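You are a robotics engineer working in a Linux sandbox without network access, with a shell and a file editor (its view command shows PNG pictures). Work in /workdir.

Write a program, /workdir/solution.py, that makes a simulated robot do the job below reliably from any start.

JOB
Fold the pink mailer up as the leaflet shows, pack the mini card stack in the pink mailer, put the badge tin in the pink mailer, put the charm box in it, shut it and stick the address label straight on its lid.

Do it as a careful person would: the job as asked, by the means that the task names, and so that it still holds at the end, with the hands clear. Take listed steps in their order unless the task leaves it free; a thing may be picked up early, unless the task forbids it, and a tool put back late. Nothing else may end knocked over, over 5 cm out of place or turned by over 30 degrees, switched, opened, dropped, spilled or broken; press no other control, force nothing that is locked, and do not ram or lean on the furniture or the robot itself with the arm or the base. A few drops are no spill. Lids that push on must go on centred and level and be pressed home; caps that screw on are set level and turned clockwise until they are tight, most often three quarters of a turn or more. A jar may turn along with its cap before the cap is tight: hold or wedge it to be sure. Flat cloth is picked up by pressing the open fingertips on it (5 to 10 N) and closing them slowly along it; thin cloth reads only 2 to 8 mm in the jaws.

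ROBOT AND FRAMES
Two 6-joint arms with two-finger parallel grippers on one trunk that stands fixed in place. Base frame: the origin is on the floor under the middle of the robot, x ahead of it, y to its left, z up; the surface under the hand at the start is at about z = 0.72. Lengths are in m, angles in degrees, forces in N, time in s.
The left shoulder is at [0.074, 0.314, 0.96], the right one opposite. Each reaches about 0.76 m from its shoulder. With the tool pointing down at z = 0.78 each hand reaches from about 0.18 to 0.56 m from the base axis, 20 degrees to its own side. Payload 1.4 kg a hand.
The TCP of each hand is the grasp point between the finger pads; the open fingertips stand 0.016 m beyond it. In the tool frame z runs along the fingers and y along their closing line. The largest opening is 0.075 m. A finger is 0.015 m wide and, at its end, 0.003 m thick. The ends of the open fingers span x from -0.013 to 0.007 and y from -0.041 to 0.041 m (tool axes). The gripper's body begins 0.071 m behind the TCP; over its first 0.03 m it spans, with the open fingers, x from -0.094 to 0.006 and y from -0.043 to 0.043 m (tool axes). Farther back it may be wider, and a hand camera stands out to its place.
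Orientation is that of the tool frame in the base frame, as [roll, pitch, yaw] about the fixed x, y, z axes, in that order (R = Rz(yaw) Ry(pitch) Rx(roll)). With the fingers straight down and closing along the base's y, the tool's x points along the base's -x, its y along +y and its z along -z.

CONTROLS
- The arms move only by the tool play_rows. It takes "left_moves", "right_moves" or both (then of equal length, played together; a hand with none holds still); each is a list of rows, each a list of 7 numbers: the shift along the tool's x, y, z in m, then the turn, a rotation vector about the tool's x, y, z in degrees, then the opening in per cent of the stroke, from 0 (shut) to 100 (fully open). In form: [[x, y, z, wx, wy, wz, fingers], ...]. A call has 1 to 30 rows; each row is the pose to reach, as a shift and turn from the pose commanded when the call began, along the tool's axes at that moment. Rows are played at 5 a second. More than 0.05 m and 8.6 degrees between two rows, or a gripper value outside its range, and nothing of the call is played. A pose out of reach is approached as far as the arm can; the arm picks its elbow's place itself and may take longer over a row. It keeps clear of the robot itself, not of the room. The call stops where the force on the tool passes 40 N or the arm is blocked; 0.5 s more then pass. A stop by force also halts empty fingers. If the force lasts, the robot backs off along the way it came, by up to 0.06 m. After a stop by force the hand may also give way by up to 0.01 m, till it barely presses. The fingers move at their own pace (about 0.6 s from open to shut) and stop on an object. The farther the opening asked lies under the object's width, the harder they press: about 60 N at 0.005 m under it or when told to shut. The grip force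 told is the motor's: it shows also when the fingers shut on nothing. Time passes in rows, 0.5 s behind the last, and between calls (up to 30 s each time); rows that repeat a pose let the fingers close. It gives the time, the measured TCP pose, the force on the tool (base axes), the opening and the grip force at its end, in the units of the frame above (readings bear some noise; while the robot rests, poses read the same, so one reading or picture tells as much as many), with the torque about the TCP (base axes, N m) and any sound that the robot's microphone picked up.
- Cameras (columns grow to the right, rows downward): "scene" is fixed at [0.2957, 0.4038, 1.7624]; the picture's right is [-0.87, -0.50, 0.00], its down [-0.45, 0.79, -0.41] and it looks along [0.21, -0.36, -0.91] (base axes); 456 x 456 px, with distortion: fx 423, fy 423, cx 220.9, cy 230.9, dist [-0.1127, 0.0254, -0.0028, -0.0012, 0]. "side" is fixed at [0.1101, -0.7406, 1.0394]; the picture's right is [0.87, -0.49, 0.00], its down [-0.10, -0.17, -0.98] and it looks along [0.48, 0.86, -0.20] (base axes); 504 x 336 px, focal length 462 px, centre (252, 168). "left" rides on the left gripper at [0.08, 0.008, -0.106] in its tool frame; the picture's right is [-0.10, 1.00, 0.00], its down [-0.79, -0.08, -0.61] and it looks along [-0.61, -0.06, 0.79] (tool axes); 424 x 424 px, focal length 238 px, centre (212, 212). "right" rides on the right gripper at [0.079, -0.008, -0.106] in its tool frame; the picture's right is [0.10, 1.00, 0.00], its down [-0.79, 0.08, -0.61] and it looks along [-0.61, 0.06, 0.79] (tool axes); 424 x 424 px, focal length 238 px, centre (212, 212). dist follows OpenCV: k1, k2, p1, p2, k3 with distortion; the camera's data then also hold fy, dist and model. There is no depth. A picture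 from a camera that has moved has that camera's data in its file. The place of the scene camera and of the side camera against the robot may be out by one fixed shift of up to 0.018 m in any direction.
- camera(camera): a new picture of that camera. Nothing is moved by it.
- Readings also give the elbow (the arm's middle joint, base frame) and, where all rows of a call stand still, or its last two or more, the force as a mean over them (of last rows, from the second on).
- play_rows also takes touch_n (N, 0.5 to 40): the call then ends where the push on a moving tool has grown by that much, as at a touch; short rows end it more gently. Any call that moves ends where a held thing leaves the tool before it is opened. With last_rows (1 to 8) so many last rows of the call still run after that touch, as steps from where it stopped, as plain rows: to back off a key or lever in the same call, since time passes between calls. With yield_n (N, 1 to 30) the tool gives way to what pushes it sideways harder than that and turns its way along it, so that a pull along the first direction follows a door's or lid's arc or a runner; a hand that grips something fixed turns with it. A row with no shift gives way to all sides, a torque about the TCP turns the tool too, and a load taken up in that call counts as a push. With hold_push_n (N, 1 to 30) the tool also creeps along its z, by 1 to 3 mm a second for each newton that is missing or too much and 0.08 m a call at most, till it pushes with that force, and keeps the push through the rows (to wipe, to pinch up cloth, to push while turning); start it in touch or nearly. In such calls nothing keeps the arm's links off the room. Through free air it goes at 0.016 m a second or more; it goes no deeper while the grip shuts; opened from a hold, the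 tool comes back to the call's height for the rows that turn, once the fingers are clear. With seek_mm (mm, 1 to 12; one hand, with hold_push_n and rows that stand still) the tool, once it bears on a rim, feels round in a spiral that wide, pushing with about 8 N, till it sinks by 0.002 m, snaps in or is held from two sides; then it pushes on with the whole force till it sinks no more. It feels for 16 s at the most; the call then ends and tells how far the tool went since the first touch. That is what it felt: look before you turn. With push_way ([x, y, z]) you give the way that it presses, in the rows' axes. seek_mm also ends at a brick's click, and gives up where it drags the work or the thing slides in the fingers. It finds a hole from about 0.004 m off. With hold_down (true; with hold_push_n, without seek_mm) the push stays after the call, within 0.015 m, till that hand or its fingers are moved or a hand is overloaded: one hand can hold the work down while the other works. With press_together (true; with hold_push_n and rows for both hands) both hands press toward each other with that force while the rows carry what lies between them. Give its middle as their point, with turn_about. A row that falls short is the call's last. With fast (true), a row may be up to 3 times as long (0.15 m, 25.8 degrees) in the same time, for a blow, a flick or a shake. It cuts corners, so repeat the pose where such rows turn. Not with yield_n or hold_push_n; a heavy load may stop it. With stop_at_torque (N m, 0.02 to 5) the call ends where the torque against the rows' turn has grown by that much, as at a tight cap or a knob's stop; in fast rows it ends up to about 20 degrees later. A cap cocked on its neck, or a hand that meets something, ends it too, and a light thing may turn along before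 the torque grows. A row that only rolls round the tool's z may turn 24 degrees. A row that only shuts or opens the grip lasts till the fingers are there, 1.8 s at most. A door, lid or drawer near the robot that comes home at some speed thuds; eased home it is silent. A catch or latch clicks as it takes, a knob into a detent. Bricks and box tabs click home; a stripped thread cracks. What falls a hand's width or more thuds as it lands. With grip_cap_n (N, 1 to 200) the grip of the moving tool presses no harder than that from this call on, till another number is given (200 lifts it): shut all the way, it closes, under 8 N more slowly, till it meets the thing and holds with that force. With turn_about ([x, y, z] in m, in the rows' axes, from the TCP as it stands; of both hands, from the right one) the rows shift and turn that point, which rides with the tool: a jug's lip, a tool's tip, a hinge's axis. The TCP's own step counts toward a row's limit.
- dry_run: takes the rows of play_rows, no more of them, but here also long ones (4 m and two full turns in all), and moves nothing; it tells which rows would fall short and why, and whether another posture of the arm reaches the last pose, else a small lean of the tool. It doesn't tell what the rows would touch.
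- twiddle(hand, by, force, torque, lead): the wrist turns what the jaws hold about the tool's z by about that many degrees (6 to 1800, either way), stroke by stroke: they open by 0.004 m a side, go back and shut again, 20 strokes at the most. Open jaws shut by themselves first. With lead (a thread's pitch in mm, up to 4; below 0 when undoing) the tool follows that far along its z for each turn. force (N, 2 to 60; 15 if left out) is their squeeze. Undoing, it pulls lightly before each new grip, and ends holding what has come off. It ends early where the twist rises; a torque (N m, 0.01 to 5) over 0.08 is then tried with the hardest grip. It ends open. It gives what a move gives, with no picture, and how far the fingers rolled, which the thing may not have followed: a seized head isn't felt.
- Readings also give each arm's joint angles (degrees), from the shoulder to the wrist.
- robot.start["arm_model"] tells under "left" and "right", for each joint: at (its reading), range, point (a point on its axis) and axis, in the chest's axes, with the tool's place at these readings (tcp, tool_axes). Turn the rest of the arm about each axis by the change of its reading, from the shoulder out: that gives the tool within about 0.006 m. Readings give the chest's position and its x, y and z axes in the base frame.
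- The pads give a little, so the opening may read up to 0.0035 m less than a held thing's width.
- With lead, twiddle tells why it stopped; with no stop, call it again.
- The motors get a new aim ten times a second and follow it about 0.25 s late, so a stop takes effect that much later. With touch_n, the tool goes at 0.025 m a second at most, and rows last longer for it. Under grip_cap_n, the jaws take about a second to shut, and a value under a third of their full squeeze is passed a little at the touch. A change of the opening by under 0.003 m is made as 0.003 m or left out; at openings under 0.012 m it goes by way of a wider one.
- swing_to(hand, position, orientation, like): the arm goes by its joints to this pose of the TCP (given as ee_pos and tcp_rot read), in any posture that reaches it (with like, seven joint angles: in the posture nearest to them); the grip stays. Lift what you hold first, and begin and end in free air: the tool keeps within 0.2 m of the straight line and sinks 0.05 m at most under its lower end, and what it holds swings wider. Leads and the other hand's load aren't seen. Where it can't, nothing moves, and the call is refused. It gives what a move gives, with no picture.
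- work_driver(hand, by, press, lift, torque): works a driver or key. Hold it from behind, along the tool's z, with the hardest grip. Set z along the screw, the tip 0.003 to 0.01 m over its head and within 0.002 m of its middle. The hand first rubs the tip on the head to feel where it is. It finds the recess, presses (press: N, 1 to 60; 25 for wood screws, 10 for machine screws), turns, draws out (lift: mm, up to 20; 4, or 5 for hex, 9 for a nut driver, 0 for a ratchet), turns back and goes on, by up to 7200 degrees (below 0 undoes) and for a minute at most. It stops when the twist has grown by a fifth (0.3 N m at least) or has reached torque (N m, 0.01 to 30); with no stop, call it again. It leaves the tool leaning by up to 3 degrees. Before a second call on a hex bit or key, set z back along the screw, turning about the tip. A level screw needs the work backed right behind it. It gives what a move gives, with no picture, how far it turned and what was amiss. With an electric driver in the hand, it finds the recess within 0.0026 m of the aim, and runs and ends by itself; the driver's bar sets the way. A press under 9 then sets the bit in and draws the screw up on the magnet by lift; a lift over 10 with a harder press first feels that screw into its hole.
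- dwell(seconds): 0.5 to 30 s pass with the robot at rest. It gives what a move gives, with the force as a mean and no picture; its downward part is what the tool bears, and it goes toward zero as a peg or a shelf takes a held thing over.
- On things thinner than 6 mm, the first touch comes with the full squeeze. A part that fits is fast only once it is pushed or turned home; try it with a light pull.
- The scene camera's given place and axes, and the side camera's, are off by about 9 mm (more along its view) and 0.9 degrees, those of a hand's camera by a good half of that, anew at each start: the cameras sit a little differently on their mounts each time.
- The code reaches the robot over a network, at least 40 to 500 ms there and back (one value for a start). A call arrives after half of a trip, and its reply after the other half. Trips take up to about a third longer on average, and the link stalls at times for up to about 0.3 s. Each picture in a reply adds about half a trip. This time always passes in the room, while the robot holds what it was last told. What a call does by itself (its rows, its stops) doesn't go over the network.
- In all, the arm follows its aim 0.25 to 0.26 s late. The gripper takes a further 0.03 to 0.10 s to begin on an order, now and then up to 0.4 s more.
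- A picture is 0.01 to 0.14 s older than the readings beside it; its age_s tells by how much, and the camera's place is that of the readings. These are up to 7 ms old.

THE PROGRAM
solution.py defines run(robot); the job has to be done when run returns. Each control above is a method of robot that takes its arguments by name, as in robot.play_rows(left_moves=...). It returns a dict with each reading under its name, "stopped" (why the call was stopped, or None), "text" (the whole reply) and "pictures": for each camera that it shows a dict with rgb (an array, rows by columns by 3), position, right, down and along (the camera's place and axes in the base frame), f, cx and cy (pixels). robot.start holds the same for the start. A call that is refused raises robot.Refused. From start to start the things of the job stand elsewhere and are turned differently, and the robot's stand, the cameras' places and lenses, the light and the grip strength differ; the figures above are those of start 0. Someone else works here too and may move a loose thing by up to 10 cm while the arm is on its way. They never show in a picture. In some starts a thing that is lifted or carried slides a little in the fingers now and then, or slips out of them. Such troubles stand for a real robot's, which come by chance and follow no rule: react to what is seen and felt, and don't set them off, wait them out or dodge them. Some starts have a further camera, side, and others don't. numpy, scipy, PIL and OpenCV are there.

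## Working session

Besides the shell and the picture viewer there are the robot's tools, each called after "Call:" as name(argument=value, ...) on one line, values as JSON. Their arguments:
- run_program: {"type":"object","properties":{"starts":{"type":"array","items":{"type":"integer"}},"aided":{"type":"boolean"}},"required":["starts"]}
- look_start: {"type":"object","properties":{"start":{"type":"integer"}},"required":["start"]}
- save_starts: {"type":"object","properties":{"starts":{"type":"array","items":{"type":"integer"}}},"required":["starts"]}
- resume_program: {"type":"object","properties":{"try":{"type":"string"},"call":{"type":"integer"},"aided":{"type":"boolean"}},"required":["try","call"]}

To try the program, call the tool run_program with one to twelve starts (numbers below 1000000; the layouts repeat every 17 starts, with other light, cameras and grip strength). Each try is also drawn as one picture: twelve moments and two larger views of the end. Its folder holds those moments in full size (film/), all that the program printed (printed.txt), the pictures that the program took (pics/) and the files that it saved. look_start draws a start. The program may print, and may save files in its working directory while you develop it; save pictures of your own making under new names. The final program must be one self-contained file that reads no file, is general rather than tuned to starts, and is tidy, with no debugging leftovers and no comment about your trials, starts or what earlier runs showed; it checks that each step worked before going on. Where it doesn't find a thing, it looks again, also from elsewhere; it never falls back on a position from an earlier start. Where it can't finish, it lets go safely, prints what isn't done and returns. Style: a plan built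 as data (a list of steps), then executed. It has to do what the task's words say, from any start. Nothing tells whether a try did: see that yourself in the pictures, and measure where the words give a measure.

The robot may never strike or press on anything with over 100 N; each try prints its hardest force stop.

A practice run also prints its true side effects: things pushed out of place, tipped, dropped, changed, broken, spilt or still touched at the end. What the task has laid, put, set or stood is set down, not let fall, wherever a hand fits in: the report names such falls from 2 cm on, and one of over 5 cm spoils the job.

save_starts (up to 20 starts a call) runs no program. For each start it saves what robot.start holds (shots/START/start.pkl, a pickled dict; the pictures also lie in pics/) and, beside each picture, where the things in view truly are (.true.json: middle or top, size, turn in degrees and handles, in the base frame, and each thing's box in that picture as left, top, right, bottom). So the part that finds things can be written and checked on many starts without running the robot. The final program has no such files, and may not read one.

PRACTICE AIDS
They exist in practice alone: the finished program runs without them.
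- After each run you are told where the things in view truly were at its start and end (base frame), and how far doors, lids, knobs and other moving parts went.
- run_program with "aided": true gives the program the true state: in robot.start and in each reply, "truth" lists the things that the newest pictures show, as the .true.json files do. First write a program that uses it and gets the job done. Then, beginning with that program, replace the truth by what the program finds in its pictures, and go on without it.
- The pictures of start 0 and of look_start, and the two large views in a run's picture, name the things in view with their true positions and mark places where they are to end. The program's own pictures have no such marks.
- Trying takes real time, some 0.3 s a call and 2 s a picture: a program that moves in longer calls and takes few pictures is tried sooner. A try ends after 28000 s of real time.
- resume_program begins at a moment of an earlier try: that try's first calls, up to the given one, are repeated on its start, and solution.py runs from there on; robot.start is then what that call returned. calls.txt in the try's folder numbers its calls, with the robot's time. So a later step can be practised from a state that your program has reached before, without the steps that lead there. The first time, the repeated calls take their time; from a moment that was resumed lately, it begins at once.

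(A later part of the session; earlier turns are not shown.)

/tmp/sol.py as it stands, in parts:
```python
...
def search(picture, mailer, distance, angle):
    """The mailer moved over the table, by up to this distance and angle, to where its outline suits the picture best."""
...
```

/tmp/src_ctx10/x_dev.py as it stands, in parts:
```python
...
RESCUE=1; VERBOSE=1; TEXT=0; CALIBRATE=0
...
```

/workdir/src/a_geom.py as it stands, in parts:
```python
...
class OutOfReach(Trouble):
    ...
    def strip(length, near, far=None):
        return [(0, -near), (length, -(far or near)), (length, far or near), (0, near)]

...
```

```bash
cd /workdir; cat > dev/rl.py <<'E'
import sys,re,glob
run,start,pat=sys.argv[1:4]; on=False; n=0
for l in open(glob.glob(f'/workdir/runs/{run}_start{start}')[0]+'/out.txt'):
    if l.startswith('>>'):
        on=bool(re.search(pat,l)); n+=on
        if n>int((sys.argv[4:]or[9])[0]): break
        if on: print(l.strip()); s='l' if not '-1' in l and 'right' not in l else 'r'
    elif on and l.startswith('#'):
        g=lambda k:(re.search(r'\b'+k+r'~?=([-\d.]+)',l) or [0,'0'])[1]
        v=lambda k:(lambda m:m and ','.join(f'{float(x):.0f}' for x in m[1].split()))(re.search(k+r'\[([^\]]*)\]',l))
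        w=re.search(r' w([\d.]+)',l)
        print(*l.split()[:3:2],f"{g(s+'ow')}/{g(s+'wt')}/{g(s+'iw')} e{g(s+'fe')},{g(s+'be')} W{g('fw')},{g('bw')}",f"tip{v('tip')} err{v('err')} F{v('F')} w{w[1]}" if w else '')
    elif on and re.search('TROUB|SOUND|STOP|RESCUE',l): print(l.rstrip()[:150])
E
python3 dev/rl.py 047 0 'hoist|roll' 3; python3 dev/rl.py 047 13 'hoist|roll' 2
```

```text
>> hoist 1
#384 at 0.6/5.4/30 e81,81 W74,71 tip-26,184,32 err-2,7,-3 F-1,2,-1 w35.7
#386 grip 0/8.6/50 e81,81 W74,71 tip-27,180,38 err-3,4,2 F-2,2,2 w2.1
#388 turn 0/12/88 e81,81 W74,71 tip-26,152,43 err-2,2,1 F-4,3,1 w2.1
#390 turn 78/-0.7/25 e85,81 W74,71 tip-28,95,110 err-4,9,3 F-4,4,1 w2.1
   RESCUE {'liw': (33, 44.0)}
#397 done 43/1.3/44 e81,81 W74,71 
>> roll_in 1
   RESCUE {'lwt': (14, 1.3), 'liw': (36, 44.0)}
#408 in 43/1.3/44 e81,81 W74,71 tip-18,155,82 err-2,1,-1 F-2,1,2 w12.3
#410 roll 54/3.5/58 e81,81 W74,71 tip-17,132,82 err-1,4,-0 F-3,3,1 w17.1
#412 roll 73/7.4/76 e83,83 W74,71 tip-16,124,74 err0,1,1 F1,-0,4 w67.9
#414 roll 74/7.4/71 e84,83 W74,71 tip-15,115,58 err1,-0,2 F0,1,3 w67.9
#416 roll 92/12/89 e98,97 W74,71 tip-15,79,61 err1,-0,3 F-2,3,3 w35.0
#418 roll 90/32/125 e90,90 W73,71 tip-14,82,47 err2,1,15 F-1,3,10 w16.4
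#420 pinch 90/33/124 e90,90 W73,71 tip-14,82,47 err2,1,15 F-2,3,11 w16.8
#422 pinch 90/35/124 e90,90 W74,71 tip-14,83,47 err2,2,15 F-3,4,9 w15.7
#424 pinch 90/41/124 e90,90 W74,71 tip-14,85,47 err2,3,15 F-3,6,10 w12.6
#426 down 90/43/124 e90,90 W74,71 tip-10,84,48 err5,3,16 F-4,5,22 w11.9
#429 rock 90/44/124 e90,90 W74,70 tip-12,86,48 err3,4,15 F-3,-0,10 w11.2
#432 rock 90/54/124 e90,90 W74,70 tip-13,88,46 err2,7,14 F-3,8,7 w10.9
#435 deeper 90/40/120 e90,90 W75,69 tip-10,82,29 err6,0,9 F-1,1,5 w22.0
#437 pinch 90/56/124 e90,90 W75,69 tip-10,88,28 err5,6,8 F-2,2,7 w8.0
#439 open 90/41/117 e89,89 W75,69 tip-9,80,26 err6,-1,6 F-1,0,3 w26.2
#445 end 70/30/73 e81,81 W75,69 
   TROUBLE the left wall has sprung open
#446 recovered 70/30/73 e81,81 W75,69 
#447 recovered 70/30/73 e81,81 W75,69 
>> roll_in 1
   RESCUE {'lwt': (15, 28.9), 'liw': (15, 72.6)}
#459 in 50/29/73 e81,81 W75,69 tip-16,160,78 err0,-1,-1 F1,0,1 w12.3
#461 roll 50/29/73 e81,81 W75,69 tip-16,132,90 err0,-1,2 F0,-0,-0 w18.2
#463 roll 50/29/75 e81,81 W75,69 tip-16,123,73 err-0,-0,0 F1,-1,0 w67.9
#465 roll 49/29/77 e81,81 W75,69 tip-18,117,54 err-2,1,-2 F0,-1,1 w67.9
#467 roll 82/30/82 e107,86 W77,69 tip-17,83,56 err-1,4,-2 F-3,3,4 w35.0
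#469 roll 94/0/112 e133,102 W82,69 tip-17,73,56 err-1,-8,24 F-6,9,15 w29.0
#471 pinch 94/12/102 e133,100 W83,69 tip-17,72,57 err-1,-9,25 F-5,6,14 w30.8
#473 pinch 94/4.7/109 e129,100 W82,69 tip-16,73,57 err-1,-8,25 F-4,4,15 w29.4
#475 pinch 94/-6.3/120 e122,100 W82,69 tip-16,74,56 err-1,-7,25 F-5,6,14 w27.3
#477 down 94/-7.2/123 e118,100 W81,69 tip-14,74,58 err1,-7,26 F-4,5,26 w25.5
#480 rock 92/-16/138 e102,95 W80,69 tip-16,81,58 err-1,-1,26 F-4,5,17 w16.8
#483 rock 90/31/128 e90,90 W81,69 tip-17,85,55 err-1,4,23 F-3,4,12 w11.9
#486 deeper 90/33/125 e90,90 W81,69 tip-13,82,34 err3,1,14 F-1,1,8 w21.3
#488 pinch 90/56/124 e90,90 W81,69 tip-14,87,31 err2,6,11 F-2,3,8 w8.0
#490 open 90/39/120 e90,90 W81,69 tip-12,82,24 err3,0,4 F-1,0,2 w26.2
#496 end 64/26/79 e81,81 W81,69 
   TROUBLE the left wall has sprung open
#497 recovered 64/26/79 e81,81 W81,69 
#498 recovered 64/26/79 e81,81 W81,69 
#498 done 64/26/79 e81,81 W81,69 
>> hoist 1
#398 at 0.7/3.8/30 e82,80 W72,67 tip-26,185,30 err-2,8,-6 F-1,3,-1 w35.6
#400 grip 0.5/9/48 e82,80 W72,67 tip-28,180,36 err-4,3,1 F-0,1,-1 w2.1
#402 turn 1.8/11/87 e82,80 W72,67 tip-27,152,43 err-2,2,1 F-4,5,1 w2.1
#404 turn 79/-1.2/23 e85,85 W72,67 tip-27,94,108 err-3,8,1 F-4,6,-1 w2.1
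   RESCUE {'lwt': (18, 1.0), 'liw': (30, 44.8)}
#411 done 44/1.0/45 e83,81 W72,67 
>> roll_in 1
#423 in 44/1.0/45 e83,81 W72,67 tip-19,162,77 err-3,1,-2 F-1,2,2 w12.2
#425 roll 55/2.2/50 e83,81 W72,67 tip-18,134,85 err-1,1,0 F-2,3,-0 w18.2
#427 roll 72/6.6/72 e83,81 W72,67 tip-17,124,75 err-1,1,3 F0,1,3 w67.9
#429 roll 74/6.7/69 e83,82 W72,67 tip-16,114,58 err1,-1,3 F1,0,2 w68.1
#431 roll 91/11/89 e92,92 W72,67 tip-17,78,60 err-0,-1,3 F-3,5,2 w35.1
#433 roll 90/24/128 e90,90 W71,67 tip-16,82,48 err0,0,17 F-3,6,7 w17.2
#435 pinch 90/28/126 e90,90 W71,67 tip-16,82,48 err1,0,17 F-2,5,6 w16.4
#437 pinch 90/36/124 e90,90 W71,67 tip-16,83,48 err1,1,17 F-2,6,8 w14.0
#439 pinch 90/44/124 e90,90 W71,67 tip-15,84,48 err1,2,17 F-3,6,9 w10.9
#441 down 90/52/124 e90,90 W70,67 tip-14,83,47 err3,0,16 F-0,2,19 w9.4
#444 rock 90/50/122 e90,90 W70,67 tip-13,86,48 err4,4,17 F-0,-0,8 w9.9
#447 rock 90/57/123 e90,90 W69,67 tip-15,87,47 err2,4,15 F-4,9,5 w10.1
#450 deeper 90/44/117 e89,89 W69,67 tip-13,80,25 err4,-3,6 F1,-1,3 w22.4
#452 pinch 90/56/123 e90,90 W69,67 tip-13,86,24 err4,3,5 F-1,1,4 w8.3
#454 open 90/44/117 e89,89 W69,67 tip-13,81,22 err4,-3,3 F0,1,2 w26.3
#460 end 66/32/76 e83,81 W69,67 
   TROUBLE the left wall has sprung open
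#461 recovered 66/32/76 e83,81 W69,67 
#462 recovered 66/32/76 e83,81 W69,67 
```

```bash
cd /workdir; ls v | grep -i leaf; python3 dev/rl.py 047 15 'hoist|roll' 3 | head -40; for s in 3 4 6 8 11 14 1; do echo -n "$s: "; python3 dev/rl.py 047 $s 'roll' | grep -B1 ' open ' | grep pinch | awk '{printf "%s %s %s %s | ", $3,$4,$5,$NF}'; echo; done
```

```text
>> hoist 1
#574 at 2.4/4.5/30 e-1.2,-0.9 W65,77 tip25,182,34 err1,5,-1 F-0,3,-1 w35.8
#576 grip 0.8/11/46 e-1.1,-0.9 W65,77 tip26,178,36 err2,1,1 F-1,2,-0 w2.0
#578 turn 2.6/12/85 e-1.1,-0.9 W65,77 tip25,151,43 err2,2,1 F0,2,-0 w2.0
#580 turn 2.8/50/49 e-1.0,-0.8 W65,77 tip17,138,81 err-7,52,-25 F3,11,-8 w2.0
   STOP #583 stopped in row 2 (right hand): the force on the tool passed its limit at 40 N (the readings are from after the stop); the commanded pose 
   TROUBLE a move ended early (stopped in row 2 (right hand): the force on the tool passed its limit at 40 N (the readings are from after the stop); t
#589 recovered 0/29/42 e-1.0,-0.8 W65,76 
#592 recovered 0/29/42 e-1.0,-0.8 W65,76 
>> hoist 1
   RESCUE {'low': (45, 0.4)}
#601 at 0/29/42 e-1.0,-0.8 W65,76 tip0,121,87 err0,-0,-0 F-0,0,1 w36.1
#603 grip 0/29/42 e-1.0,-0.8 W65,76 tip-1,123,85 err-0,1,-1 F-1,0,1 w0.0
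#605 turn 0/29/42 e-1.0,-0.8 W65,76 tip1,127,88 err1,-1,0 F2,-4,-0 w0.0
#607 turn 0/29/42 e-1.0,-0.8 W65,76 tip-0,82,108 err0,-4,1 F-2,3,-0 w0.0
#614 done 0/29/42 e-1.0,-0.8 W65,76 
>> roll_in 1
#625 in 0/29/42 e-1.0,-0.8 W65,76 tip-16,186,26 err0,-1,-1 F-2,1,0 w12.0
#627 roll 1.9/30/42 e-1.0,-0.8 W65,76 tip-17,159,54 err-1,1,-0 F1,1,-1 w18.1
#629 roll 0.6/30/42 e-1.0,-0.8 W65,76 tip-17,122,67 err-1,-0,-1 F-0,1,0 w68.0
#631 roll 0.6/30/42 e-1.0,-0.8 W65,76 tip-19,116,55 err-2,1,-2 F1,-2,-0 w68.0
#633 roll 1.4/30/43 e-1.0,-0.8 W65,75 tip-19,85,54 err-3,5,-4 F-2,4,0 w35.0
#635 roll 0/35/53 e-1.0,-0.8 W65,75 tip-17,84,31 err-0,3,-1 F-1,3,1 w15.1
#637 pinch 0.9/36/53 e-1.0,-0.8 W66,73 tip-16,84,32 err1,2,-0 F-1,2,1 w2.8
#639 pinch 0.9/36/53 e-1.0,-0.8 W66,73 tip-16,84,32 err1,2,-0 F-2,3,1 w2.5
#641 pinch 0.9/36/53 e-1.0,-0.8 W66,73 tip-16,84,32 err1,2,-0 F-0,1,1 w2.1
#643 down 0/20/71 e-1.0,-0.8 W66,73 tip-14,82,29 err3,0,-3 F-1,1,12 w2.0
#646 rock 0.6/31/50 e-1.0,-0.8 W66,73 tip-17,82,31 err0,0,-0 F2,-2,-1 w2.0
#649 rock 0/37/60 e-1.0,-0.8 W65,73 tip-22,77,32 err-6,-5,0 F-2,2,2 w2.1
#652 deeper 0/31/46 e-1.0,-0.8 W65,73 tip-18,84,19 err-1,2,-1 F-1,1,2 w22.1
#654 pinch 0/35/55 e-1.0,-0.8 W65,73 tip-18,84,19 err-1,1,-1 F1,-1,2 w2.1
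#656 open 0/32/46 e-1.0,-0.8 W65,73 tip-18,84,18 err-1,1,-2 F-1,1,1 w26.0
#663 end 0.8/30/42 e-1.0,-0.8 W65,73 
   TROUBLE the left wall has sprung open
#664 recovered 0.8/30/42 e-1.0,-0.8 W65,73 
#665 recovered 0.8/30/42 e-1.0,-0.8 W65,73 
3: 90/53/124 e90,90 W75,69 w9.3 | 91/13/109 e114,92 W86,69 w0.0 | 90/56/123 e90,90 W78,68 w8.3 | 
4: 90/56/123 e90,90 W78,61 w8.1 | 90/57/123 e90,90 W85,61 w8.1 | 90/58/122 e90,90 W80,64 w8.4 | 
6: 90/56/123 e90,90 W76,66 w8.0 | 86/15/100 e136,88 W92,66 w0.0 | 90/57/122 e90,90 W82,66 w8.3 | 95/-10/120 e132,162 W81,81 w20.7 | 
8: 90/55/124 e90,90 W69,68 w8.0 | 
11: 90/55/124 e90,90 W74,69 w7.9 | 95/-7.0/116 e154,133 W84,81 w23.0 | 90/56/123 e90,90 W78,76 w8.3 | 75/76/34 e95,140 W84,86 w0.0 | 
14: 90/57/122 e90,90 W78,66 w8.2 | 90/57/122 e90,90 W83,66 w8.2 | 90/57/122 e90,90 W80,66 w8.3 | 93/33/79 e119,156 W84,80 w0.0 | 
1: 90/56/123 e90,90 W60,60 w8.2 | 
```

```bash
cd /workdir; ls; ls src dev; wc -c src/*.py
```

```text
dev
mont.py
out.txt
pics
runs
shots
solution.py
src
start0
v
dev:
arm.py
box.sh
bx.sh
c1.py
c2.py
c3.py
c4.py
c5.py
c6.py
c7.py
c8.py
cal.pkl
cal2.pkl
d1.py
d2.py
e1.py
e10.py
e11.py
e12.py
e13.py
e14.py
e2.py
e3.py
e4.py
e5.py
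e6.py
e7.py
e8.py
e9.py
f1.py
f2.py
f3.py
f4.py
f_fold_plough.py
g1.py
g2.py
g3.py
kin.py
lib0.py
lib1.py
lib2.py
lib3.py
loc.py
loc2.py
m.sh
m1.py
mk.py
mk2.py
o.sh
out.txt
p.sh
p1.py
p2.py
places.pkl
plan.py
rl.py
roll.sh
s1.py
s2.py
s3.py
see.py
sim.py
t1.py
t2.py
t3.py
t4.py
t5.py
t6.py
t7.py
t8.py
t9.py
top.py
tr.sh

src:
a_geom.py
b_arm.py
c_cell.py
d_see.py
e_things.py
f_fold.py
g_pack.py
h_label.py
x_dev.py
y1.py
y2.py
y3.py
  7224 src/a_geom.py
  8536 src/b_arm.py
 14689 src/c_cell.py
 21158 src/d_see.py
  5093 src/e_things.py
 32900 src/f_fold.py
 12406 src/g_pack.py
  5675 src/h_label.py
 10574 src/x_dev.py
  1616 src/y1.py
   227 src/y2.py
  2664 src/y3.py
122762 total
```

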